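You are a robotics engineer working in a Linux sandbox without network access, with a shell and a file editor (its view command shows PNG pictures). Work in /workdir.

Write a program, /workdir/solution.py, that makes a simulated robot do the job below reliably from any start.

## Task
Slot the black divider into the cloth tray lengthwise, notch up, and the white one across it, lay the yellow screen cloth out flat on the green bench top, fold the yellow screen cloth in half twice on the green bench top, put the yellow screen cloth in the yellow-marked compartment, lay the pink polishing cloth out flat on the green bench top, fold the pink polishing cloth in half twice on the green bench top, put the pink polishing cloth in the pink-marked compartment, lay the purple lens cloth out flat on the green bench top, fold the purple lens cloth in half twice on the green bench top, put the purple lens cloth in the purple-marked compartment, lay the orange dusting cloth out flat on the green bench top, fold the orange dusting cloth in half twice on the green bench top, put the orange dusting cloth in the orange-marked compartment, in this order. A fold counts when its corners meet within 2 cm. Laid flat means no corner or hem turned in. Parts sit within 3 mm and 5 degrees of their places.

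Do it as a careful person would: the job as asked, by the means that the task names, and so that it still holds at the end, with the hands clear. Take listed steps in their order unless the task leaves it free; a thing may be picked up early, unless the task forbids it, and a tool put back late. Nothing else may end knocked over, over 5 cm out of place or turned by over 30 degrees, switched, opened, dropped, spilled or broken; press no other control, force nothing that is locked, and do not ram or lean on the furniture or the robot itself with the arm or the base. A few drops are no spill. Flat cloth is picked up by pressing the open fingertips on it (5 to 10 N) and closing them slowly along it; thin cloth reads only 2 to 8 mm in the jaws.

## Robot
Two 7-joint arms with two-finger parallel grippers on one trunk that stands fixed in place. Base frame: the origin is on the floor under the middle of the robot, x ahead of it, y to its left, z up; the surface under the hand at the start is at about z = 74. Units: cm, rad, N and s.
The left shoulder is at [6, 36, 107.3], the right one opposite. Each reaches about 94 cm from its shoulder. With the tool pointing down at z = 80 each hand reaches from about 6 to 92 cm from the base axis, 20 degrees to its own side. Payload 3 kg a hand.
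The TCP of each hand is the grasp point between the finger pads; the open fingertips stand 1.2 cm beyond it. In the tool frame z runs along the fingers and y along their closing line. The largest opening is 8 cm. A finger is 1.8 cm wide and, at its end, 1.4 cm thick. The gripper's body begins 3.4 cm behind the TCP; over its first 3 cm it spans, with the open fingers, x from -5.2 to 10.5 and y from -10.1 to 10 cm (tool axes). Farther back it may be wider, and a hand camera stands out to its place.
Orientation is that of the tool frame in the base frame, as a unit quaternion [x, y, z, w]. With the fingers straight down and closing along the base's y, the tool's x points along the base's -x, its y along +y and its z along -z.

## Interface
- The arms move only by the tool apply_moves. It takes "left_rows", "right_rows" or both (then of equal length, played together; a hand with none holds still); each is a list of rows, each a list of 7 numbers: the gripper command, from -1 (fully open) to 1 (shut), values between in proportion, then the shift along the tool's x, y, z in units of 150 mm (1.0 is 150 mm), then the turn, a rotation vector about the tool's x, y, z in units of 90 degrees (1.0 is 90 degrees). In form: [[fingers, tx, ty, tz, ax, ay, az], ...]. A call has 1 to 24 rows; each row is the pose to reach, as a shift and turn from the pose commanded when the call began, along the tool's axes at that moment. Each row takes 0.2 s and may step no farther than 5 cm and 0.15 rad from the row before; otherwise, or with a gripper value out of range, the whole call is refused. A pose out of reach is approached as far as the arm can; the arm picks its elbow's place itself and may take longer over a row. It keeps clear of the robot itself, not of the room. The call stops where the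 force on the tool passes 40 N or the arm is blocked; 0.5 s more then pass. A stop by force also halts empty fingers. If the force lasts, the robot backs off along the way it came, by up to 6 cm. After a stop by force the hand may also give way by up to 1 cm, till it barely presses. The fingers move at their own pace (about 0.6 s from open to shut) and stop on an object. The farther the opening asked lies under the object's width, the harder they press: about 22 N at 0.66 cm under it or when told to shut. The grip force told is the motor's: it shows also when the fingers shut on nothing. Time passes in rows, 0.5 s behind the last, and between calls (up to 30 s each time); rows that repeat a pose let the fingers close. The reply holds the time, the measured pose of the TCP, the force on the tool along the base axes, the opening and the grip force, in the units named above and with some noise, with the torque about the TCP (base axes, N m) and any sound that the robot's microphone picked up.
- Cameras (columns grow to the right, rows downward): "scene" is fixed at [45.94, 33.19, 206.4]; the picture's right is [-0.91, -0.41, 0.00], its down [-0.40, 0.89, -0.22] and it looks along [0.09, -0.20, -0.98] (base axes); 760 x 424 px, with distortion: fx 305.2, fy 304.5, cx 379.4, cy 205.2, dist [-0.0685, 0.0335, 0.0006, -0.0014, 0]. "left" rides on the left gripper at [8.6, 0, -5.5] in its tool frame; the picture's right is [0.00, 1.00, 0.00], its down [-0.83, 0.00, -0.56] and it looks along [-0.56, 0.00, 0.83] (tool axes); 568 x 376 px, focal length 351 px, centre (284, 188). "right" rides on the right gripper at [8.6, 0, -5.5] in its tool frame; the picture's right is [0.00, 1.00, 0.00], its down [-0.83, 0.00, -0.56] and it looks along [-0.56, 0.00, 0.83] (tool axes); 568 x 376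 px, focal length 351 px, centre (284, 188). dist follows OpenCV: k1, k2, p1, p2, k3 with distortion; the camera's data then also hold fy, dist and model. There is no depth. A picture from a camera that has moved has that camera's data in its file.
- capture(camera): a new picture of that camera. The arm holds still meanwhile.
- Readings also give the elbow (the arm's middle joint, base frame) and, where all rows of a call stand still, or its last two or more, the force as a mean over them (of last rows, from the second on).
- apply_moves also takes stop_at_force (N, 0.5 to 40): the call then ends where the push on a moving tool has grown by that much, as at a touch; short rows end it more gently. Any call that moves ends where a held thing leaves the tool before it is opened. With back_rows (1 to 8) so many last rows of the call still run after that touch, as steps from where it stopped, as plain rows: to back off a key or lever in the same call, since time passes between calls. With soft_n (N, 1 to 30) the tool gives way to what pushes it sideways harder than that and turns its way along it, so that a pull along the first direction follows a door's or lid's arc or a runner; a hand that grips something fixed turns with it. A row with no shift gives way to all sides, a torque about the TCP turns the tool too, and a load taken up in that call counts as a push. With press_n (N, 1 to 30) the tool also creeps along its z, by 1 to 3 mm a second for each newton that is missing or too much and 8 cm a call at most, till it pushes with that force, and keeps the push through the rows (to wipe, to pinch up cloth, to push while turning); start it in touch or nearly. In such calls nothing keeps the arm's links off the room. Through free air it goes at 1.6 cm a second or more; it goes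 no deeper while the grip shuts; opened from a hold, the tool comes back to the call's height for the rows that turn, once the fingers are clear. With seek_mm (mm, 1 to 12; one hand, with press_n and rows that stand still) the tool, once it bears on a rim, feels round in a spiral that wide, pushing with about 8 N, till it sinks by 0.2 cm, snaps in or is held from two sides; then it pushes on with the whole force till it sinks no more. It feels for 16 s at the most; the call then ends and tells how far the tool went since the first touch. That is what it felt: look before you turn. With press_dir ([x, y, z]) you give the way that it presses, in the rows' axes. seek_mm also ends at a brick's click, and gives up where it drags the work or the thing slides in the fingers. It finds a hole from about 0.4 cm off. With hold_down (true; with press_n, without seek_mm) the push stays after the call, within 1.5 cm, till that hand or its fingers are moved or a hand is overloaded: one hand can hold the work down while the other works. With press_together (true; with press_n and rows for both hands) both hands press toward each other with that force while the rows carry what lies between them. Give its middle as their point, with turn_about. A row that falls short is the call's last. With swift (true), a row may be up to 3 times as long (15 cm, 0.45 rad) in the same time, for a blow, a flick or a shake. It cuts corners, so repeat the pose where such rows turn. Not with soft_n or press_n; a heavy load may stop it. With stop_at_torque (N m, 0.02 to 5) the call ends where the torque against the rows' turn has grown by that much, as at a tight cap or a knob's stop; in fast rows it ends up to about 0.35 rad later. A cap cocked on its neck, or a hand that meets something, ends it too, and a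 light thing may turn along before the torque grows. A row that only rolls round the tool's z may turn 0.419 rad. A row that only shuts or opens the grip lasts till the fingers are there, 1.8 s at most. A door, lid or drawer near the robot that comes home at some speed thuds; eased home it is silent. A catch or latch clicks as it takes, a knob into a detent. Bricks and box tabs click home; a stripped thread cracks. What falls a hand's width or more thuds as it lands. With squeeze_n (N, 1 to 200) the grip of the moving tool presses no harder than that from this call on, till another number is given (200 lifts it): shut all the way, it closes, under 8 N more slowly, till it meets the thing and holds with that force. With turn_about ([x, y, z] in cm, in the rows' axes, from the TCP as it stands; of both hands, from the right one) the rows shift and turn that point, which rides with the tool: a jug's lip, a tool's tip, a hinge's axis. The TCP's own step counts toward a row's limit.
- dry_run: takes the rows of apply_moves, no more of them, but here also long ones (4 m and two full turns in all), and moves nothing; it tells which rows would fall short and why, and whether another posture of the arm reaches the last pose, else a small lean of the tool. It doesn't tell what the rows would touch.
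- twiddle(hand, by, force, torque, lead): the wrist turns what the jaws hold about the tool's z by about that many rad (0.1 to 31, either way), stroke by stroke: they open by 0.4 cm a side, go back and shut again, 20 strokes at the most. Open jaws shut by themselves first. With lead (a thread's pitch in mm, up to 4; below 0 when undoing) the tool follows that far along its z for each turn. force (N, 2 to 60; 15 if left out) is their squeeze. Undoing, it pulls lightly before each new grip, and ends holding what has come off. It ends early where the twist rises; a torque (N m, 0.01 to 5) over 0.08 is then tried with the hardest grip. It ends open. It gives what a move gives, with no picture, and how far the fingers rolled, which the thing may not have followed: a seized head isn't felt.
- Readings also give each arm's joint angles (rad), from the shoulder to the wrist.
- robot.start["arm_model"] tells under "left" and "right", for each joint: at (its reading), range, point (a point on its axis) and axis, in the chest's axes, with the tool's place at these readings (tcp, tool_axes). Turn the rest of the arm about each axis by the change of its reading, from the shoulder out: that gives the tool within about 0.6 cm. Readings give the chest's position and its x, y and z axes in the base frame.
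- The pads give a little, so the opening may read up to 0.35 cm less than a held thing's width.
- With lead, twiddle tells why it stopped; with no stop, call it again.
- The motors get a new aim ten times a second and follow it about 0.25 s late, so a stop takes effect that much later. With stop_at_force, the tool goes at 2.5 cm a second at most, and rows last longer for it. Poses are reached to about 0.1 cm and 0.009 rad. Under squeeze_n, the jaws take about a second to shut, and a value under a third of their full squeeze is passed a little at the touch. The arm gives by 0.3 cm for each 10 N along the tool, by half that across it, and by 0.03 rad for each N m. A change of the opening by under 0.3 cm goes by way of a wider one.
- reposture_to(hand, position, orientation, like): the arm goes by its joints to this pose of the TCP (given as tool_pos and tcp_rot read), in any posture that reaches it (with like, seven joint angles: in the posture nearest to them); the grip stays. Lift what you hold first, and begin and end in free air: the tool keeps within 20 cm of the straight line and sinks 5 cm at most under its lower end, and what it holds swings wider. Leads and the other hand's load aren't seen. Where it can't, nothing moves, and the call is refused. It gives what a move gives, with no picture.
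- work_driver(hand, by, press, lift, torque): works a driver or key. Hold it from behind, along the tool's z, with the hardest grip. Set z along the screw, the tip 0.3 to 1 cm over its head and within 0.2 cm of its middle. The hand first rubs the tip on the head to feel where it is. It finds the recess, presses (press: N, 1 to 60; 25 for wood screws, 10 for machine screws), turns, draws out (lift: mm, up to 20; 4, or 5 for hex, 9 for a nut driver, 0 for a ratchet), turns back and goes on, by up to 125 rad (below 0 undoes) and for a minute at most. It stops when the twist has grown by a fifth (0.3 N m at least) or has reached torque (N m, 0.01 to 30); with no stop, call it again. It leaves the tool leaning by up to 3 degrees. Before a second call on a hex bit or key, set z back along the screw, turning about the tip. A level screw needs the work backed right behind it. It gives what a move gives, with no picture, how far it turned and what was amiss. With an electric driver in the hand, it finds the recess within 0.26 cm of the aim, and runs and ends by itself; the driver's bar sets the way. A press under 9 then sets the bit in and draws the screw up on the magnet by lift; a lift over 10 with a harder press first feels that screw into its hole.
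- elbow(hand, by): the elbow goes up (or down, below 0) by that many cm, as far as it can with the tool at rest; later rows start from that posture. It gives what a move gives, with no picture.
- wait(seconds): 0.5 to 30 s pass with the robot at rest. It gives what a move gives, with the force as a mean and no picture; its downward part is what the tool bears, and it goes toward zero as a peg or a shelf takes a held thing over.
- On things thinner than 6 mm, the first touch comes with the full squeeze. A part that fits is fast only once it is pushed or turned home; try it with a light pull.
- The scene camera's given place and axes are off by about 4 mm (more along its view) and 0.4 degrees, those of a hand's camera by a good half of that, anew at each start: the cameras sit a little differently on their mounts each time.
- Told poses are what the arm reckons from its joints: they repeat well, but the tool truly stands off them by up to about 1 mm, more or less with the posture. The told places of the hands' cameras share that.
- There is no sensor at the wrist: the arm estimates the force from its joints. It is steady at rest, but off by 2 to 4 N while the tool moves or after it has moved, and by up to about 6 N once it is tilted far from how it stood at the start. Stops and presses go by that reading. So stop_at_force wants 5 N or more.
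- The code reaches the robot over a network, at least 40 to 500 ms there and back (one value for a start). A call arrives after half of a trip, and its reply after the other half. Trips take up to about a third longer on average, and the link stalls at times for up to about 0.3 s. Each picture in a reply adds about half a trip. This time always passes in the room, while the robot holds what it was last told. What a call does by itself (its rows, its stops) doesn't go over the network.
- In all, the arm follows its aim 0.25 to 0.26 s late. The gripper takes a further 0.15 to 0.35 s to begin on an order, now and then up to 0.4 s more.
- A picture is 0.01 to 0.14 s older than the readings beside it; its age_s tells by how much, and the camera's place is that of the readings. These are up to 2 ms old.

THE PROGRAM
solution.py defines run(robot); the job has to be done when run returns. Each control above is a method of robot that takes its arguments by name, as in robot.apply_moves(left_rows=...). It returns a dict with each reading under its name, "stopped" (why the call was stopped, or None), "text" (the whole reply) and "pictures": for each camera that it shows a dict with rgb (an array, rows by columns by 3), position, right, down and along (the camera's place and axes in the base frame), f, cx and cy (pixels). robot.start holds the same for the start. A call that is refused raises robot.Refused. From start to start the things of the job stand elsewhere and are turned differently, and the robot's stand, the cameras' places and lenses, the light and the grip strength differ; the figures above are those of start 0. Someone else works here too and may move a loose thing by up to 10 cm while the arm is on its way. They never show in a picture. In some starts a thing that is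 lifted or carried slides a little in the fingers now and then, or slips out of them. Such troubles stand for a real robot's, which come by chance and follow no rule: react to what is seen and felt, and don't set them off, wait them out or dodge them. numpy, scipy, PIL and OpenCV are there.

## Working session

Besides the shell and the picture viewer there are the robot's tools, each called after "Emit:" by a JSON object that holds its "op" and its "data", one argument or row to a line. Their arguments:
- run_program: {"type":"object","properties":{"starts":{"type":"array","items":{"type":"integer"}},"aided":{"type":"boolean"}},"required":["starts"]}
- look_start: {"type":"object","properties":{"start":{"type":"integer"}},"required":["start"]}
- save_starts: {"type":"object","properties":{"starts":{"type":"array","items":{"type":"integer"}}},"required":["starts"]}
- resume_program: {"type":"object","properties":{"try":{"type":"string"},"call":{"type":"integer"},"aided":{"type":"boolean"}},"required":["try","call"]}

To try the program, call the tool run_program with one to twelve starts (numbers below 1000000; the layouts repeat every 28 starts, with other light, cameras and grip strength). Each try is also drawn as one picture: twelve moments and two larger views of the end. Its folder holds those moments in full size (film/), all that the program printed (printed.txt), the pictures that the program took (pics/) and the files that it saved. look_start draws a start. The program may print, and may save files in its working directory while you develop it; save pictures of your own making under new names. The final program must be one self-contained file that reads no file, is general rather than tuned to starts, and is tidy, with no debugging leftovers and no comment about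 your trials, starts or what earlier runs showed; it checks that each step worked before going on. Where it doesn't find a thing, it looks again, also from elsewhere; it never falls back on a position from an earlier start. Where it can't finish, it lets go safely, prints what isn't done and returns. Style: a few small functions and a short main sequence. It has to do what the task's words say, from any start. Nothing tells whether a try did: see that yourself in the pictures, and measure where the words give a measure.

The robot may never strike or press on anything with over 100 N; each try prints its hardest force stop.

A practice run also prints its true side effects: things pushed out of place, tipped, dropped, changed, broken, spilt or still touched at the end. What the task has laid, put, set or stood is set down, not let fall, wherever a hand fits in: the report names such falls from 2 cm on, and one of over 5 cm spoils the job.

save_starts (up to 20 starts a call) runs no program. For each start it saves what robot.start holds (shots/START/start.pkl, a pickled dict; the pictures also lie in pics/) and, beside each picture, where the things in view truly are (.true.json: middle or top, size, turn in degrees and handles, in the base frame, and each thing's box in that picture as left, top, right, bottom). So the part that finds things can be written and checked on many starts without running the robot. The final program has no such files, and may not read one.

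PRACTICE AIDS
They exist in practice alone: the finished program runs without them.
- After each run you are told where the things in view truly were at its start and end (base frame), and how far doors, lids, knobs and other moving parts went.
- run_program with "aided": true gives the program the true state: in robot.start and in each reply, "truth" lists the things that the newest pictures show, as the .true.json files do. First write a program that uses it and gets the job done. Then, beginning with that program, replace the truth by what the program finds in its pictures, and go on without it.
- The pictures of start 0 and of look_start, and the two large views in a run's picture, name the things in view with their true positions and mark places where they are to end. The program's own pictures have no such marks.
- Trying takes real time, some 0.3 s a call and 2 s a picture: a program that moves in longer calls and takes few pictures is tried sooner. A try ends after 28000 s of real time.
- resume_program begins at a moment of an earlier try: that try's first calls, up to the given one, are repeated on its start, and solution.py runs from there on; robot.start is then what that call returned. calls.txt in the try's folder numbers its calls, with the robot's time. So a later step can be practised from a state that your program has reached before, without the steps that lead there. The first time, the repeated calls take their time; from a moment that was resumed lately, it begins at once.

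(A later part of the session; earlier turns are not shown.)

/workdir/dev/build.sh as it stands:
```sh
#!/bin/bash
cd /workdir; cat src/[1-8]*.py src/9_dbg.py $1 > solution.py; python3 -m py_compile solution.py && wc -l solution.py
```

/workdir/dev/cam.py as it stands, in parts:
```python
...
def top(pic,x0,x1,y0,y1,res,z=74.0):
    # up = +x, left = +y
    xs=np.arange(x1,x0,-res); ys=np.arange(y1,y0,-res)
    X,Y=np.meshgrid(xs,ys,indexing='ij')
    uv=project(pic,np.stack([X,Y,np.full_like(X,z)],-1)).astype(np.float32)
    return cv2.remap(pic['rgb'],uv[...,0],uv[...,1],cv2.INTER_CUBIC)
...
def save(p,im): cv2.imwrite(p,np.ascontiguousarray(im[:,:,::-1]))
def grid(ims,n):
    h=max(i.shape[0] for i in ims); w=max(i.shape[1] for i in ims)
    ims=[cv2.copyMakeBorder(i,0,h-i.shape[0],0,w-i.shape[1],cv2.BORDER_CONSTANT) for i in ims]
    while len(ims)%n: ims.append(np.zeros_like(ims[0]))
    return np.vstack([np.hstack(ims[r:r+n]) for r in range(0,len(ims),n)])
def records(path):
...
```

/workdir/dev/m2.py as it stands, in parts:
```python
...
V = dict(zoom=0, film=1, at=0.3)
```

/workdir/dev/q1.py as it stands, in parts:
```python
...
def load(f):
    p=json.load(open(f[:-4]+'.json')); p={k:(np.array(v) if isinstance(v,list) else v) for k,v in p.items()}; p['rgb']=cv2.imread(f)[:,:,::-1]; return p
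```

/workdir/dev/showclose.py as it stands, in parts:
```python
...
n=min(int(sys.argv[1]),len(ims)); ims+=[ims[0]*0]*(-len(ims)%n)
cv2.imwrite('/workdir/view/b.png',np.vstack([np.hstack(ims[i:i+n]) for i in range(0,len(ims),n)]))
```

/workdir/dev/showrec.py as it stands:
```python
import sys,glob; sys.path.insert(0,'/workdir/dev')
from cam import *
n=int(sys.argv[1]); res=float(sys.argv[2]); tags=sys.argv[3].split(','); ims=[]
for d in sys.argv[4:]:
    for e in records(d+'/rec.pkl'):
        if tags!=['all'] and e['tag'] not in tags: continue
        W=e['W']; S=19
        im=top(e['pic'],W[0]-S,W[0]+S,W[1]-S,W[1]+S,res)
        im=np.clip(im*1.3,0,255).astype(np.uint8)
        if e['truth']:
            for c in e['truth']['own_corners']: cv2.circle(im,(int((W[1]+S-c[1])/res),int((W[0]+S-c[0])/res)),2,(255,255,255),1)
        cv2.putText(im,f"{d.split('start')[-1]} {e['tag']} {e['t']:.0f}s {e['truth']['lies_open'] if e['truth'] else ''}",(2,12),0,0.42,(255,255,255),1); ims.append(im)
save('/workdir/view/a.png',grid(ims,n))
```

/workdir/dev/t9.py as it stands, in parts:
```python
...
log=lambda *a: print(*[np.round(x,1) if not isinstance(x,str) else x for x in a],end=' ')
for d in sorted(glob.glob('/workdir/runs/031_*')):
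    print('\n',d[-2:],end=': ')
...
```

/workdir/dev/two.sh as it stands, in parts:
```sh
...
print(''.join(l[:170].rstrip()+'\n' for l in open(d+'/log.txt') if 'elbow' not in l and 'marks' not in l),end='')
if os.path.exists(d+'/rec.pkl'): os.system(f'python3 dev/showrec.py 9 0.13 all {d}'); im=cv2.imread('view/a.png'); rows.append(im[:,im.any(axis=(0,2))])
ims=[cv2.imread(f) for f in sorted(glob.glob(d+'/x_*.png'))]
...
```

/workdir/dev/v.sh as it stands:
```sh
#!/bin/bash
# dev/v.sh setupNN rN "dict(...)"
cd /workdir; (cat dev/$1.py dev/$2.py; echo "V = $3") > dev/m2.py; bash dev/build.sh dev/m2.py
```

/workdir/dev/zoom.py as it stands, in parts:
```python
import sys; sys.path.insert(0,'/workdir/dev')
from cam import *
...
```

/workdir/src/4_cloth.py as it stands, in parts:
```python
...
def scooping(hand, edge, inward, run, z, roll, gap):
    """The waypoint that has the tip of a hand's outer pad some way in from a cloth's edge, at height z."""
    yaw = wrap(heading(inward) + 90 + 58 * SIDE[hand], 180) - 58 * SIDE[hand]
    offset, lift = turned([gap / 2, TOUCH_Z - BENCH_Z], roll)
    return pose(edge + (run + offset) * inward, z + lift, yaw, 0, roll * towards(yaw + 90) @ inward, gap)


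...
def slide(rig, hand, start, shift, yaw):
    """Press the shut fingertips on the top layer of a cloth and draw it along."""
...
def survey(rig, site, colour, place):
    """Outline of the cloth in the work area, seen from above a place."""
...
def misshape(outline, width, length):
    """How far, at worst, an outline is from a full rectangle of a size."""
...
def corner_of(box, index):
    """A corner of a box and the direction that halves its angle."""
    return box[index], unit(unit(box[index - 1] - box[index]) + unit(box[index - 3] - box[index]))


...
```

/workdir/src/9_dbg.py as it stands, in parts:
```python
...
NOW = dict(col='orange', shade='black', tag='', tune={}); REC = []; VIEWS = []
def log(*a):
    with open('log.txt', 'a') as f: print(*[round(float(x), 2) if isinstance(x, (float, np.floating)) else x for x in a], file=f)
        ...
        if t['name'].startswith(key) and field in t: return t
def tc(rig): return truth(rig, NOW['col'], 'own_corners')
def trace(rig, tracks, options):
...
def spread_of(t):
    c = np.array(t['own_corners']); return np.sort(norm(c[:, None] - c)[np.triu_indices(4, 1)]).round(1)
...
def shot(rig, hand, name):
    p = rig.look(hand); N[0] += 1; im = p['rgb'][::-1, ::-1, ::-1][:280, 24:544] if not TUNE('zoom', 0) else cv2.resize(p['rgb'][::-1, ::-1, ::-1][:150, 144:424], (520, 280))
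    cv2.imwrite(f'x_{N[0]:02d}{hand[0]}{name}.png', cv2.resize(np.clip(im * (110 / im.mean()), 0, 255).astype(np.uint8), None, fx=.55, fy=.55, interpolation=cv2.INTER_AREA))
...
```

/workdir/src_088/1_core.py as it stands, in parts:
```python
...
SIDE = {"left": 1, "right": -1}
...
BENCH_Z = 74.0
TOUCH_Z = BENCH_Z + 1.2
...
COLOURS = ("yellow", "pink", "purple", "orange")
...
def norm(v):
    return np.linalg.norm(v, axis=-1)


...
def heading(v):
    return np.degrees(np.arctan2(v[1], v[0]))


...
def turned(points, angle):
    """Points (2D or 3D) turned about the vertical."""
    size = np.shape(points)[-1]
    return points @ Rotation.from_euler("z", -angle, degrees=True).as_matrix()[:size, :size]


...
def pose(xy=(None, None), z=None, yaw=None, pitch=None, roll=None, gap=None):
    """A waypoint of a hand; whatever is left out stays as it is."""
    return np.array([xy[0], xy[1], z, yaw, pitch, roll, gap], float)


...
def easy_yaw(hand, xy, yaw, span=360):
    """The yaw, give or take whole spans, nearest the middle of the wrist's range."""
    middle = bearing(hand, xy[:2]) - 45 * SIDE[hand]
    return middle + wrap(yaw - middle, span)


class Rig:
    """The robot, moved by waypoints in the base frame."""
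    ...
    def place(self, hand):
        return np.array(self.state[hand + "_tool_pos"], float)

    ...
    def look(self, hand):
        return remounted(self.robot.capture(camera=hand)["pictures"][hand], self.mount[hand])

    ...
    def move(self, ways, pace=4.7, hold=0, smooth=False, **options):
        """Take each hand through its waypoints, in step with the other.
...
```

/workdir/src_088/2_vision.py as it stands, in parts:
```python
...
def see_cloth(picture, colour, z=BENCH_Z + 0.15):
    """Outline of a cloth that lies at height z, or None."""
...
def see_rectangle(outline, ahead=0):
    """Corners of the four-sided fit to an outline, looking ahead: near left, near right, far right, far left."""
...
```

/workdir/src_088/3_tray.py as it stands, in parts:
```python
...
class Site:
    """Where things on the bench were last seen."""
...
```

View /workdir/view/a.png

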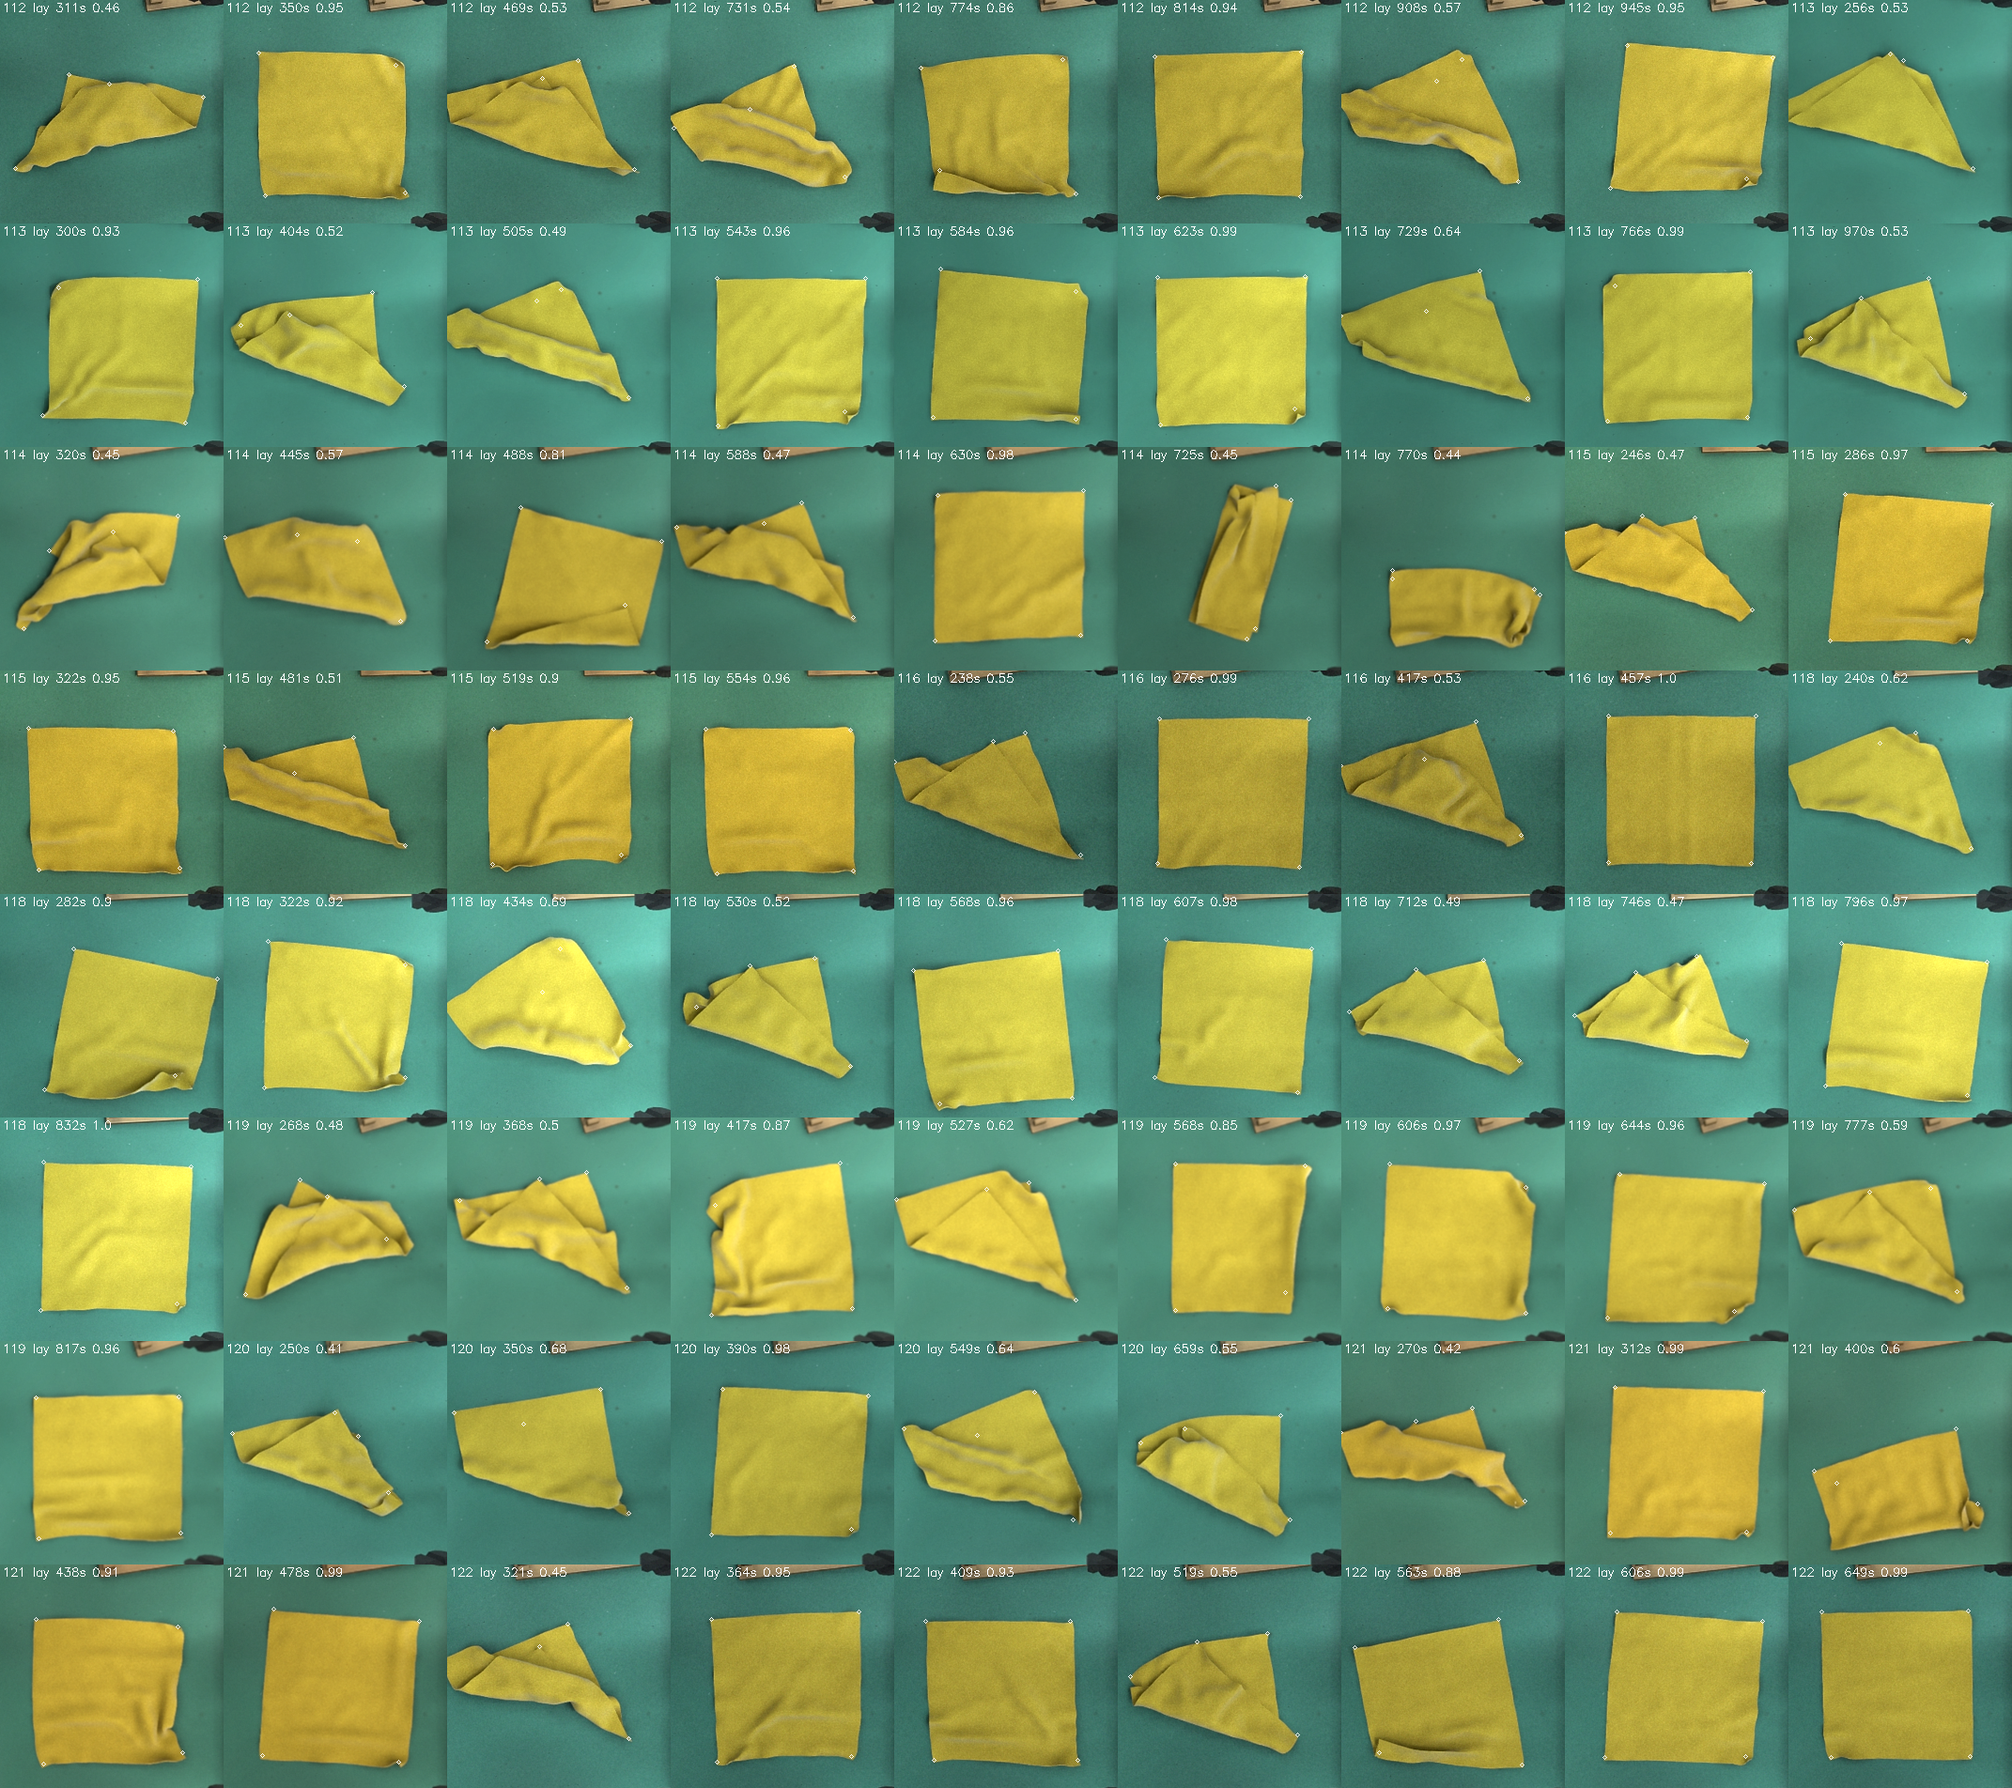

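```bash
cd /workdir; python3 dev/showrec.py 7 0.14 f1,f2,in runs/098_*; grep -A1 -E "survey yellow (f1|f2|in)" runs/098_*/log.txt | grep -v '^--' | sed 's/runs.098_start//; s/.log.txt//' | cut -c1-150
```

```text
114: survey yellow f1 t 668.4 area 286 (0.48, 75.9) [ 0.5  0.7 24.7 25.  25.2 25.5]
114-  shape [11.41 25.55 11.08 25.43] blunt 0.37 ragged 0.41
115: survey yellow f1 t 362.0 area 320 (0.52, 76.7) [ 2.9  4.5 21.7 24.5 24.5 27.3]
115-  shape [11.77 25.48 12.98 26.69] blunt 1.07 ragged 1.13
115: survey yellow f1 t 589.5 area 322 (0.52, 75.8) [ 1.5  2.4 22.4 23.6 24.  25.2]
115-  shape [12.65 25.94 12.64 25.35] blunt 0.62 ragged 0.69
115: survey yellow f2 t 647.5 area 167 (0.27, 76.3) [0.4 0.4 1.4 1.5 1.7 1.9]
115-  shape [12.66 13.09 13.48 12.85] blunt 0.81 ragged 0.71
115: survey yellow in t 681.0 area 162 (0.27, 77.6) [0.7 1.5 2.2 2.2 3.  3.6]
115-   rel stowed [[-4.1, -6.4, 0.9], [-7.3, -4.7, 1.0], [-6.9, -5.3, 1.1], [-6.3, -6.6, 0.6]] 3.6
116: survey yellow f1 t 314.3 area 276 (0.46, 76.4) [ 0.9  1.3 23.9 24.6 25.1 25.7]
116-  shape [10.74 25.9  10.92 25.28] blunt 0.63 ragged 0.42
116: survey yellow f1 t 491.1 area 313 (0.52, 75.6) [ 0.7  2.6 24.2 24.7 25.  25.5]
116-  shape [12.24 25.1  12.67 25.16] blunt 0.63 ragged 0.70
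116: survey yellow f2 t 549.6 area 156 (0.26, 77.5) [ 0.6  0.6  0.9 14.1 14.1 14.6]
116-  shape [12.65 12.55 12.55 12.25] blunt 0.33 ragged 0.25
118: survey yellow f1 t 873.9 area 285 (0.5, 76.5) [ 0.7  1.7 23.6 23.8 24.6 24.9]
118-  shape [10.97 26.43 13.18 22.32] blunt 1.75 ragged 2.89
120: survey yellow f1 t 431.2 area 277 (0.47, 76.4) [ 0.7  2.4 23.3 23.9 24.9 25.6]
120-  shape [11.19 25.19 10.88 25.29] blunt 0.51 ragged 0.51
121: survey yellow f1 t 343.6 area 298 (0.49, 75.8) [ 0.6  1.9 23.5 24.  25.3 25.8]
121-  shape [11.56 25.74 11.73 25.81] blunt 1.17 ragged 1.06
121: survey yellow f1 t 513.3 area 290 (0.47, 75.7) [ 0.2  1.5 23.7 23.8 25.  25.1]
121-  shape [11.58 25.4  11.09 26.03] blunt 0.57 ragged 0.47
122: survey yellow f1 t 692.1 area 313 (0.52, 75.6) [ 0.3  2.9 24.1 24.4 24.4 24.6]
122-  shape [11.9  25.02 12.86 25.5 ] blunt 0.65 ragged 0.64
122: survey yellow f2 t 762.7 area 167 (0.28, 77.0) [ 0.3  0.9  1.1 15.4 16.1 16.1]
122-  shape [13.19 12.51 12.42 13.88] blunt 1.01 ragged 0.71
122: survey yellow in t 802.7 area 170 (0.29, 77.4) [ 1.7  1.8  3.  13.7 15.3 15.7]
122-   rel stowed [[-5.1, -6.1, 1.3], [5.5, 2.5, 3.4], [-8.0, -5.4, 1.3], [-6.8, -6.3, 0.6]] 15.7
```

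View /workdir/view/a.png

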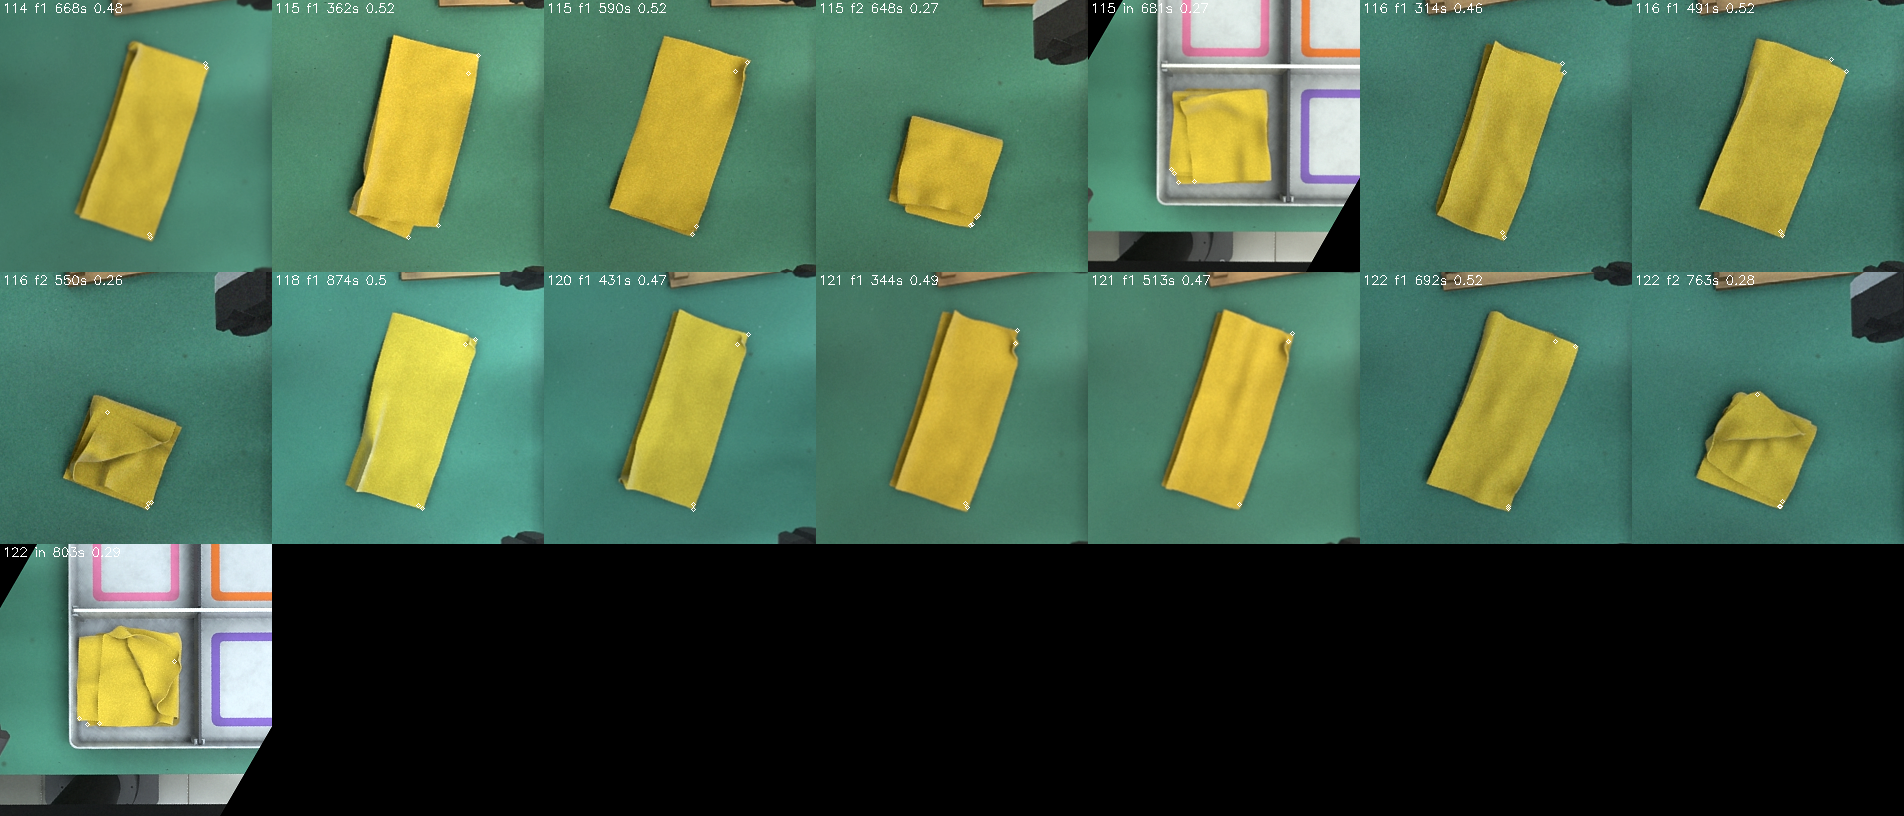

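```bash
cd /workdir && cat dev/cam.py | head -50; cat > dev/showcorn.py <<'P'
import sys,glob; sys.path.insert(0,'/workdir/dev')
from cam import *
ims=[]
for spec in sys.argv[1:]:
    d,t,k=spec.split(':')
    for e in records(glob.glob('/workdir/runs/'+d)[0]+'/rec.pkl'):
        if abs(e['t']-float(t))>1: continue
        c=np.array(e['truth']['own_corners']); m=c.mean(0)
        v={'nr':(-1,-1),'nl':(-1,1),'fr':(1,-1),'fl':(1,1)}[k]
        p=c[np.argmax((c-m)[:,:2]@v)]; S=4; res=0.04
        im=top(e['pic'],p[0]-S,p[0]+S,p[1]-S,p[1]+S,res); im=np.clip(im*1.3,0,255).astype(np.uint8)[:200,:200].copy()
        cv2.circle(im,(100,100),2,(255,255,255),1)
        cv2.putText(im,f"{d[-3:]} {t} {k} z{p[2]-74:.2f}",(2,12),0,0.42,(255,255,255),1); ims.append(im)
save('/workdir/view/b.png',grid(ims,7))
P
python3 dev/showcorn.py 098*112:350:fr 098*112:350:nr 098*112:945:nr 098*113:300:fl 098*113:543:nr 098*113:584:fr 098*113:623:nr 098*113:766:fl 098*119:268:nr 098*118:832:nr 098*119:606:fr 098*119:644:nr 098*120:390:nr 098*121:312:nr 098*121:478:nr 098*122:606:nr 098*122:649:fr 098*115:286:nr 098*115:322:fr 098*115:519:nl 098*115:554:fr
```

```text
import numpy as np, cv2, json, pickle
def project(pic, P):
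    P=np.asarray(P,float); d=P-np.array(pic['position'])
    x=d@np.array(pic['right']); y=d@np.array(pic['down']); z=d@np.array(pic['along'])
    z=np.maximum(z,1e-3); x=x/z; y=y/z
    if pic.get('dist') is not None:
        k1,k2,p1,p2,k3=pic['dist']; r2=x*x+y*y; k=1+k1*r2+k2*r2**2+k3*r2**3
        x,y=x*k+2*p1*x*y+p2*(r2+2*x*x), y*k+p1*(r2+2*y*y)+2*p2*x*y
    return np.stack([pic['f']*x+pic['cx'], pic.get('fy',pic['f'])*y+pic['cy']],-1)
def top(pic,x0,x1,y0,y1,res,z=74.0):
    # up = +x, left = +y
    xs=np.arange(x1,x0,-res); ys=np.arange(y1,y0,-res)
    X,Y=np.meshgrid(xs,ys,indexing='ij')
    uv=project(pic,np.stack([X,Y,np.full_like(X,z)],-1)).astype(np.float32)
    return cv2.remap(pic['rgb'],uv[...,0],uv[...,1],cv2.INTER_CUBIC)
def load(p):
    d=json.load(open(p.replace('.png','.json'))); d['rgb']=cv2.imread(p)[:,:,::-1].copy(); return d
def save(p,im): cv2.imwrite(p,np.ascontiguousarray(im[:,:,::-1]))
def grid(ims,n):
    h=max(i.shape[0] for i in ims); w=max(i.shape[1] for i in ims)
    ims=[cv2.copyMakeBorder(i,0,h-i.shape[0],0,w-i.shape[1],cv2.BORDER_CONSTANT) for i in ims]
    while len(ims)%n: ims.append(np.zeros_like(ims[0]))
    return np.vstack([np.hstack(ims[r:r+n]) for r in range(0,len(ims),n)])
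def records(path):
    import os
    if not os.path.exists(path): return
    with open(path,'rb') as f:
        while True:
            try: e=pickle.load(f)
            except EOFError: return
            e['pic']['rgb']=cv2.imdecode(e['pic']['rgb'],1); yield e
```

View /workdir/view/b.png

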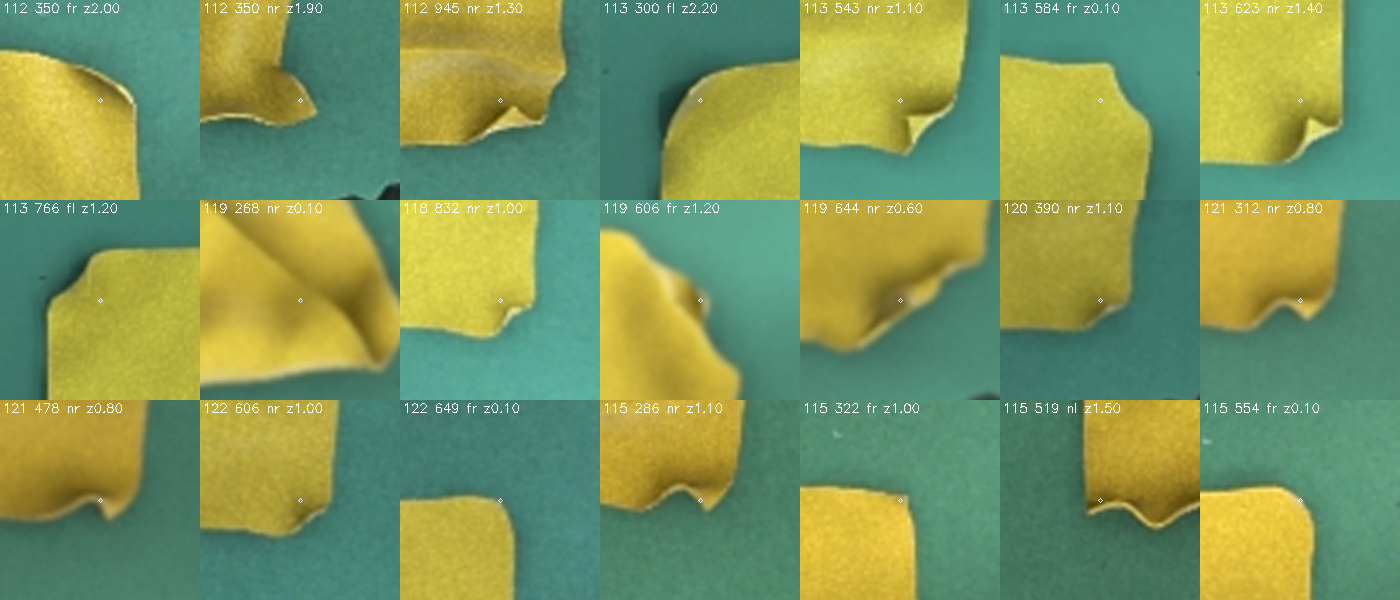

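```bash
cd /workdir && for s in "118 796" "120 350" "122 563" "121 270" "116 417"; do set -- $s; echo "== $1"; awk -v t=$2 '/survey yellow lay/{ if (on) {print; exit}; if ($5>t-1 && $5<t+1) on=1 } on' runs/098_start$1/log.txt | grep -v elbow | cut -c1-190; done; for s in 112 120 121; do grep -n capture runs/098_start$s/calls.txt | awk '{printf "%s | ", $0}' | cut -c1-10 >/dev/null; done; head -5 runs/098_start120/calls.txt
```

```text
== 118
 survey yellow lay t 795.8 area 589 (0.97, 76.0) [23.  24.2 24.5 25.  33.6 34.7]
  hem flaw 0.8 [58.46 16.47] [55.2  -7.85]
  shape [24.79 24.17 24.34 23.9 ] blunt 0.84 ragged 0.62
   scoop 811.5 {'left': (74.08, 0.18), 'right': (74.15, 0.21)}
   grips 0.18 44.9 [ 1. -0. -0.] 0.21 9.5 [0.5 0.  1.6]
   taut 21.47 22.75 [-3.2, -1.5, -0.6] [-0.4, 3.8, -0.3] stopped in row 9 (right hand): the force on the tool changed
   grips 0.18 45.3 [ 1.   0.1 -0. ] 0.21 9.2 [0.3 0.  1.6]
   corners hanging [[62.5, -5.7, 79.1], [64.3, 19.0, 78.1], [63.1, 18.9, 103.2], [63.0, -4.4, 101.5]]
   F [-2.2, 1.8, 0.8] [-2.0, 0.8, -0.5]
 survey yellow lay t 832.1 area 600 (1.0, 75.0) [23.3 23.5 25.2 25.3 33.3 35.5]
== 120
 survey yellow lay t 350.4 area 406 (0.68, 76.5) [12.  14.5 21.6 23.6 25.3 34.4]
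  hem flaw 0.8 [54.93 17.65] [58.82 -7.05]
   scoop 368.1 {'left': (74.04, 0.17), 'right': (74.1, 0.2)}
   grips 0.17 40.9 [ 0.8 -0.1  0.3] 0.2 25.7 [0.7 0.  1.3]
   taut 22.08 23.09 [0.4, -2.8, -1.5] [0.9, 3.0, -3.3] stopped in row 10 (left hand): the force on the tool changed
   grips 0.17 40.6 [ 1.  -0.   0.2] 0.2 25.7 [ 0.7 -0.   1.3]
   corners hanging [[63.0, 12.1, 102.9], [65.8, 9.5, 78.7], [63.0, -14.5, 79.4], [63.0, -11.8, 101.8]]
   F [-1.2, 2.7, 0.7] [2.0, 0.5, -0.8]
 survey yellow lay t 390.5 area 607 (0.98, 75.1) [22.9 23.9 24.7 24.9 32.4 35.6]
== 122
 survey yellow lay t 562.7 area 552 (0.88, 76.4) [18.4 24.5 24.9 25.1 30.5 34.8]
  hem flaw 1.0 [52.63 28.78] [57.34  4.38]
   scoop 579.9 {'left': (74.01, 0.19), 'right': (74.06, 0.19)}
   grips 0.19 27.9 [1.  0.  0.3] 0.19 28.1 [ 0.5 -0.   1.4]
   taut 21.87 23.04 [0.9, -1.1, 1.3] [0.0, 2.5, -0.7] stopped in row 9 (left hand): the force on the tool changed 
   grips 0.19 27.6 [1.  0.  0.3] 0.19 28.5 [ 0.5 -0.   1.4]
   corners hanging [[63.0, 24.2, 102.9], [62.8, 22.6, 78.3], [63.0, -1.9, 79.0], [63.1, 0.5, 101.7]]
   F [-1.2, 0.3, 1.3] [0.3, -1.4, -0.2]
 survey yellow lay t 605.9 area 612 (0.99, 75.0) [23.3 23.9 24.8 24.9 32.9 35.5]
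== 121
 survey yellow lay t 270.5 area 253 (0.42, 78.5) [10.  13.1 18.2 23.  23.  33.6]
  hem flaw 4.2 [51.3 26.7] [55.4   3.93]
   scoop 287.0 {'left': (74.03, 0.15), 'right': (74.02, 0.19)}
   grips 0.15 42.6 [ 0.4  0.1 -0.3] 0.19 42.0 [ 1.3 -0.1  0.8]
   taut 20.04 21.97 [1.0, -2.4, 1.2] [-0.8, 0.9, -1.4] stopped in row 12 (left hand): the force on the tool changed
   grips 0.15 42.0 [ 0.5  0.  -0.2] 0.19 42.0 [ 1.2 -0.   0.8]
   corners hanging [[62.6, -7.3, 78.6], [65.6, 16.9, 78.7], [63.0, 18.1, 103.5], [63.1, -4.6, 102.5]]
   F [1.0, -1.2, 0.2] [-1.4, -0.3, 0.3]
 survey yellow lay t 311.5 area 629 (0.99, 75.2) [23.2 24.3 24.9 25.2 33.3 35.7]
== 116
 survey yellow lay t 417.0 area 324 (0.53, 77.7) [10.9 14.3 20.9 21.1 24.3 33. ]
  hem flaw 1.2 [50.57 26.29] [57.94  3.32]
   scoop 433.4 {'left': (74.06, 0.2), 'right': (74.07, 0.18)}
   grips 0.2 5.5 [ 0.  -0.1  0.2] 0.18 26.5 [1.3 0.  0.8]
   taut 21.12 23.64 [0.0, -3.2, -0.6] [-0.8, 3.2, 0.1] stopped in row 16 (left hand): the force on the tool changed
   grips 0.2 5.1 [-0.1 -0.   0.2] 0.18 27.6 [1.4 0.  0.8]
   corners hanging [[63.0, -5.8, 102.4], [62.9, 18.3, 102.9], [63.5, 18.0, 77.8], [63.1, -6.3, 77.8]]
   F [0.3, 0.5, -0.3] [0.1, 1.2, 0.4]
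 survey yellow lay t 456.7 area 621 (1.0, 74.7) [24.3 25.  25.1 25.1 35.  35.4]
1 2.9 s apply_moves
2 4.2 s apply_moves
3 6.0 s apply_moves
4 6.9 s apply_moves
5 8.5 s reposture_to
```

```bash
cd /workdir && cat dev/setup32.py dev/r13.py; for s in 112 120 121 113; do echo $s; grep capture runs/098_start$s/calls.txt | awk '$2>290 && $2<400 {printf "%s:%s ", $1,$2}'; echo; done; grep -E "MOUNT|marks|^divider" runs/098_start120/log.txt | cut -c1-200
```

```text
def setup(robot, colour='yellow', off=0):
    rig = Rig(robot); NOW['col'] = colour
    rig.mount = {h: np.array(m) for h, m in {'left': [-0.014, -0.12, 0.048, -0.215, 0.088, 0.006], 'right': [0.286, -0.242, -0.017, 0.093, -0.191, 0.006]}.items()}
    return rig, Site(dict(zip(COLOURS, np.array([45, -31 + off]) + np.array([[-8.7, 8.2], [8.7, 8.2], [-8.7, -8.2], [8.7, -8.2]]))))
def run(robot):
    rig, site = setup(robot); colour = 'yellow'; NOW['tune'].update(V)
    outline = see_cloth(rig.look('left'), colour)
    for v in V['seq']:
        NOW['tune'].update(v); NOW['tag'] = 'lay'; log(v)
        try:
            lay_by_hem(rig, site, *far_hem(site, outline))
        except Mishap as m: log('MISHAP', m); set_down(rig, site)
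        except Exception: log(traceback.format_exc()); return
        outline = survey(rig, site, colour, site.work); misshape(outline, 25, 25)
112
139:311.4 153:350.6 160:381.5 162:383.6 164:386.6 166:389.5 168:392.5 
120
137:312.3 139:314.0 141:317.2 143:320.3 145:323.4 154:350.6 168:390.7 
121
127:311.7 138:343.9 143:353.4 
113
127:300.7 134:326.1 136:328.1 138:331.1 140:334.2 142:337.4 150:367.4 152:369.0 154:372.1 156:375.2 158:378.3 
   marks {'yellow': array([ 36.55, -32.8 ]), 'pink': array([ 54.01, -32.84]), 'purple': array([ 36.51, -49.25]), 'orange': array([ 53.97, -49.3 ])}
MOUNT {'left': [-0.136, -0.174, -0.178, 0.148, 0.32, -0.027], 'right': [-0.092, 0.028, 0.021, -0.044, -0.178, 0.01]}
divider black right [67.78 -9.39] 98.35 [0.03 0.28]
   marks {'pink': array([ 54.02, -32.75]), 'purple': array([ 36.52, -49.17])}
divider white right [73.18 -8.63] 98.68 [0.09 0.37]
   marks {'pink': array([ 54.01, -32.74]), 'purple': array([ 36.52, -49.15])}
```

```bash
cd /workdir && cat > dev/mks.py <<'P'
# python3 dev/mks.py 098_start120:167 ... -> dev/setupR.py
import sys,re,os,json
tab=json.load(open('dev/tab.json')) if os.path.exists('dev/tab.json') else {}
for s in sys.argv[1:]:
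    d,c=s.split(':'); log=open(f'runs/{d}/log.txt').read()
    t=[float(l.split()[1]) for l in open(f'runs/{d}/calls.txt') if l.split()[0]==c][0]
    st=d.split('start')[1]
    m=re.search(r'MOUNT (.*)',log)
    if m:
        mount=eval(m[1]); y=float(re.search(r"'yellow': array\(\[\s*[\d.]+\s*,\s*(-?[\d.]+)",log)[1]); off=round((y+22.8)/5)*5
    else: mount,off=[v[1:3] for v in tab.values() if v[3]==st][0]
    tab[s]=[t,mount,off,st]
json.dump(tab,open('dev/tab.json','w'))
open('dev/setupR.py','w').write(f'''TAB = {list(tab.values())}
def setup(robot, colour='yellow'):
    rig = Rig(robot); NOW['col'] = colour
    _, mount, off, NOW['start'] = min(TAB, key=lambda e: abs(e[0] - rig.state['t']))
    rig.mount = {{h: np.array(m) for h, m in mount.items()}}
    return rig, Site(dict(zip(COLOURS, np.array([45.2, -31 + off]) + np.array([[-8.7, 8.2], [8.7, 8.2], [-8.7, -8.2], [8.7, -8.2]]))))
''')
P
python3 dev/mks.py 098_start120:167 098_start112:152
cat > dev/r15.py <<'P'
def cstate(rig, tag, tip, inward):
    t = tc(rig)
    if t:
        c = np.array(t['own_corners']); c = c[np.argmin(norm(c[:, :2] - tip))]
        log('  ', tag, rig.state['t'], turned(c - [*tip, 74], -heading(inward)).round(1), spread_of(t)[-2:], [rig.state[h + '_force'][2] for h in SIDE])
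def iron(rig, hand, tip, inward, press):
    def way(*steps):
        return [scooping(hand, tip, inward, 6.2 - gap, floor + rise, -np.degrees(clear / (gap + 1.4)), gap) for gap, rise, clear in steps]
    floor = BENCH_Z
    rig.move({hand: way(*((0.3, rise, 0) for rise in (10, 3, 1.5, 0.9)))})
    rig.move({hand: [pose(z=TOUCH_Z - 0.3)]}, pace=0.08, stop_at_force=5)
    floor += rig.place(hand)[2] - TOUCH_Z - 0.1
    rig.move({hand: way((0.3, 0, 0), (1, .1, .1), (5.2, .1, .1), (5.2, .1, .1))}, pace=0.18, hold=1)
    cstate(rig, 'swept', tip, inward); shot(rig, hand, 'swept')
    with suppress(Mishap): rig.move({hand: way((5.2, -press, 0))}, pace=0.05, hold=5)
    cstate(rig, 'pressed', tip, inward)
    rig.move({hand: way((5.2, 1, 0), (5.2, 4, 0))}, pace=1, hold=3)
    cstate(rig, 'after', tip, inward); shot(rig, hand, 'after')
    rig.move({hand: [pose(z=BENCH_Z + 12)]})
def run(robot):
  try:
    rig, site = setup(robot); colour = 'yellow'; NOW['tune'].update(V)
    outline = see_cloth(rig.look('left'), colour); NOW['tag'] = 'lay'
    for press in V['seq']:
        box = see_rectangle(outline); c = np.array(tc(rig)['own_corners'])
        for k in range(4):
            tip, inward = corner_of(box, k); p = c[np.argmin(norm(c[:, :2] - tip))]
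            if p[2] > 74.6 or norm(p[:2] - tip) > 1:
                cstate(rig, f'corner {k} press {press}', tip, inward)
                hand = 'right' if k in (1, 2) else 'left'
                if press >= 0: iron(rig, hand, tip, inward, press)
                else: slide(rig, hand, tip + 4 * inward, -4.5 * inward, easy_yaw(hand, tip, heading(inward) + 90, 180)); cstate(rig, 'slid', tip, inward); shot(rig, hand, 'slid')
        outline = survey(rig, site, colour, site.work); misshape(outline, 25, 25)
  except Exception: log(traceback.format_exc())
P
bash dev/v.sh setupR r15 "dict(seq=[0.05,0.45,-1], zoom=1)"
```

```text
1261 solution.py
```

Emit:
{"op": "resume_program", "data": {
  "try": "098_start120",
  "call": 167,
  "aided": true
}}

```text
start 120: the program ran to its end; ended at 412 s after 10 calls; force stops 1, the hardest at 40 N; side effects: none; picture: runs/099_start120/film.png
truly, at the start (base frame, cm): black divider middle [67.5, -9.4, 76.5], turned -81.0 degrees; white divider middle [72.6, -8.6, 76.5], turned -81.0 degrees; yellow screen cloth middle [35.2, 17.4, 75.7], its own corners [[38.9, 16.5, 74.1], [34.3, 25.1, 74.1], [31.3, 11.8, 74.6], [36.6, 6.1, 74.2]], 22% lying open; green bench top top [63.0, -7.5, 74.0], turned 90.0 degrees; yellow-marked compartment top [36.3, -32.8, 74.4], turned -90.0 degrees; pink polishing cloth middle [37.8, 41.6, 75.8], its own corners [[39.9, 34.9, 74.1], [32.4, 43.0, 74.1], [33.5, 53.5, 74.1], [42.5, 38.2, 74.2]], 38% lying open; pink-marked compartment top [53.7, -32.8, 74.4], turned -90.0 degrees; purple lens cloth middle [63.9, 36.4, 75.4], its own corners [[66.7, 40.6, 74.1], [60.8, 47.6, 74.1], [50.8, 36.5, 74.8], [63.3, 30.4, 74.1]], 45% lying open; purple-marked compartment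 top [36.3, -49.2, 74.4], turned -90.0 degrees; orange dusting cloth middle [64.0, 14.7, 75.7], its own corners [[60.4, 7.8, 74.2], [55.9, 14.6, 74.1], [61.3, 15.4, 76.6], [76.2, 17.7, 74.1]], 35% lying open; orange-marked compartment top [53.7, -49.2, 74.4], turned -90.0 degrees; cloth tray middle [45.0, -41.0, 76.0], turned -90.0 degrees; divider stand middle [70.0, -9.0, 75.0], turned -81.0 degrees
truly, at the end (base frame, cm): black divider middle [45.0, -40.9, 76.1], turned -180.0 degrees; white divider middle [45.0, -40.9, 76.1], turned -90.0 degrees; yellow screen cloth middle [51.8, 0.9, 75.0], its own corners [[48.6, -7.9, 75.4], [47.6, 12.2, 75.8], [47.0, -2.2, 74.4], [49.8, -8.3, 74.1]], 32% lying open; green bench top top [63.0, -7.5, 74.0], turned 90.0 degrees; yellow-marked compartment top [36.3, -32.8, 74.4], turned -90.0 degrees; pink polishing cloth middle [37.8, 41.6, 75.8], its own corners [[39.9, 34.9, 74.1], [32.4, 43.0, 74.1], [33.5, 53.5, 74.1], [42.5, 38.2, 74.2]], 38% lying open; pink-marked compartment top [53.7, -32.8, 74.4], turned -90.0 degrees; purple lens cloth middle [63.9, 36.4, 75.4], its own corners [[66.7, 40.6, 74.1], [60.8, 47.6, 74.1], [50.8, 36.5, 74.8], [63.3, 30.4, 74.1]], 45% lying open; orange dusting cloth middle [78.1, 23.4, 76.3], its own corners [[73.3, 17.3, 74.1], [69.9, 22.9, 74.1], [72.9, 25.5, 74.6], [84.7, 24.3, 74.1]], 23% lying open; orange-marked compartment top [53.7, -49.2, 74.4], turned -90.0 degrees; divider stand middle [70.5, -8.9, 75.0], turned -81.0 degrees; cloth tray middle [45.0, -41.0, 76.0], turned -90.0 degrees
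```

Emit:
{"op": "resume_program", "data": {
  "try": "098_start112",
  "call": 152,
  "aided": true
}}

```text
start 112: the program ran to its end; ended at 471 s after 58 calls; force stops 1, the hardest at 40 N; side effects: none; picture: runs/100_start112/film.png
truly, at the start (base frame, cm): black divider middle [67.7, -9.7, 76.5], turned -82.0 degrees; white divider middle [72.9, -9.0, 76.5], turned -82.0 degrees; yellow screen cloth middle [35.2, 27.4, 75.7], its own corners [[38.9, 26.5, 74.1], [34.3, 35.1, 74.1], [31.3, 21.8, 74.6], [36.6, 16.1, 74.2]], 22% lying open; green bench top top [63.0, 2.5, 74.0], turned 90.0 degrees; yellow-marked compartment top [36.3, -22.8, 74.4], turned -90.0 degrees; pink polishing cloth middle [37.9, 51.6, 75.8], its own corners [[39.9, 44.9, 74.1], [32.4, 53.0, 74.1], [33.5, 63.5, 74.1], [42.5, 48.2, 74.2]], 38% lying open; pink-marked compartment top [53.7, -22.8, 74.4], turned -90.0 degrees; purple lens cloth middle [61.0, 49.8, 75.4], its own corners [[62.9, 53.8, 74.1], [56.7, 59.9, 74.1], [47.9, 46.8, 76.1], [59.7, 43.5, 74.1]], 40% lying open; purple-marked compartment top [36.3, -39.2, 74.4], turned -90.0 degrees; orange dusting cloth middle [63.4, 23.1, 75.5], its own corners [[59.5, 16.4, 74.1], [54.3, 22.7, 74.1], [57.8, 34.3, 74.2], [76.5, 25.1, 74.1]], 42% lying open; orange-marked compartment top [53.7, -39.2, 74.4], turned -90.0 degrees; cloth tray middle [45.0, -31.0, 76.0], turned -90.0 degrees; divider stand middle [70.3, -9.3, 75.0], turned -82.0 degrees
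truly, at the end (base frame, cm): black divider middle [45.0, -31.1, 76.1], turned 180.0 degrees; white divider middle [45.0, -31.1, 76.1], turned -90.0 degrees; yellow screen cloth middle [45.5, 7.4, 74.2], its own corners [[33.1, -5.4, 74.6], [57.7, -4.6, 75.7], [57.8, 20.2, 74.4], [32.7, 19.6, 74.1]], 100% lying open; green bench top top [63.0, 2.5, 74.0], turned 90.0 degrees; yellow-marked compartment top [36.3, -22.8, 74.4], turned -90.0 degrees; pink polishing cloth middle [37.9, 51.6, 75.8], its own corners [[39.9, 44.9, 74.1], [32.4, 53.0, 74.1], [33.5, 63.5, 74.1], [42.5, 48.2, 74.2]], 38% lying open; pink-marked compartment top [53.7, -22.8, 74.4], turned -90.0 degrees; purple lens cloth middle [61.0, 49.8, 75.4], its own corners [[62.9, 53.8, 74.1], [56.7, 59.9, 74.1], [47.9, 46.8, 76.1], [59.7, 43.5, 74.1]], 40% lying open; orange dusting cloth middle [82.0, 34.1, 76.0], its own corners [[78.8, 31.6, 74.1], [74.0, 31.1, 74.1], [77.7, 35.5, 74.1], [87.4, 31.5, 74.1]], 24% lying open; orange-marked compartment top [53.7, -39.2, 74.4], turned -90.0 degrees; cloth tray middle [45.0, -31.0, 76.0], turned -90.0 degrees; divider stand middle [70.7, -9.3, 75.0], turned -82.0 degrees
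```

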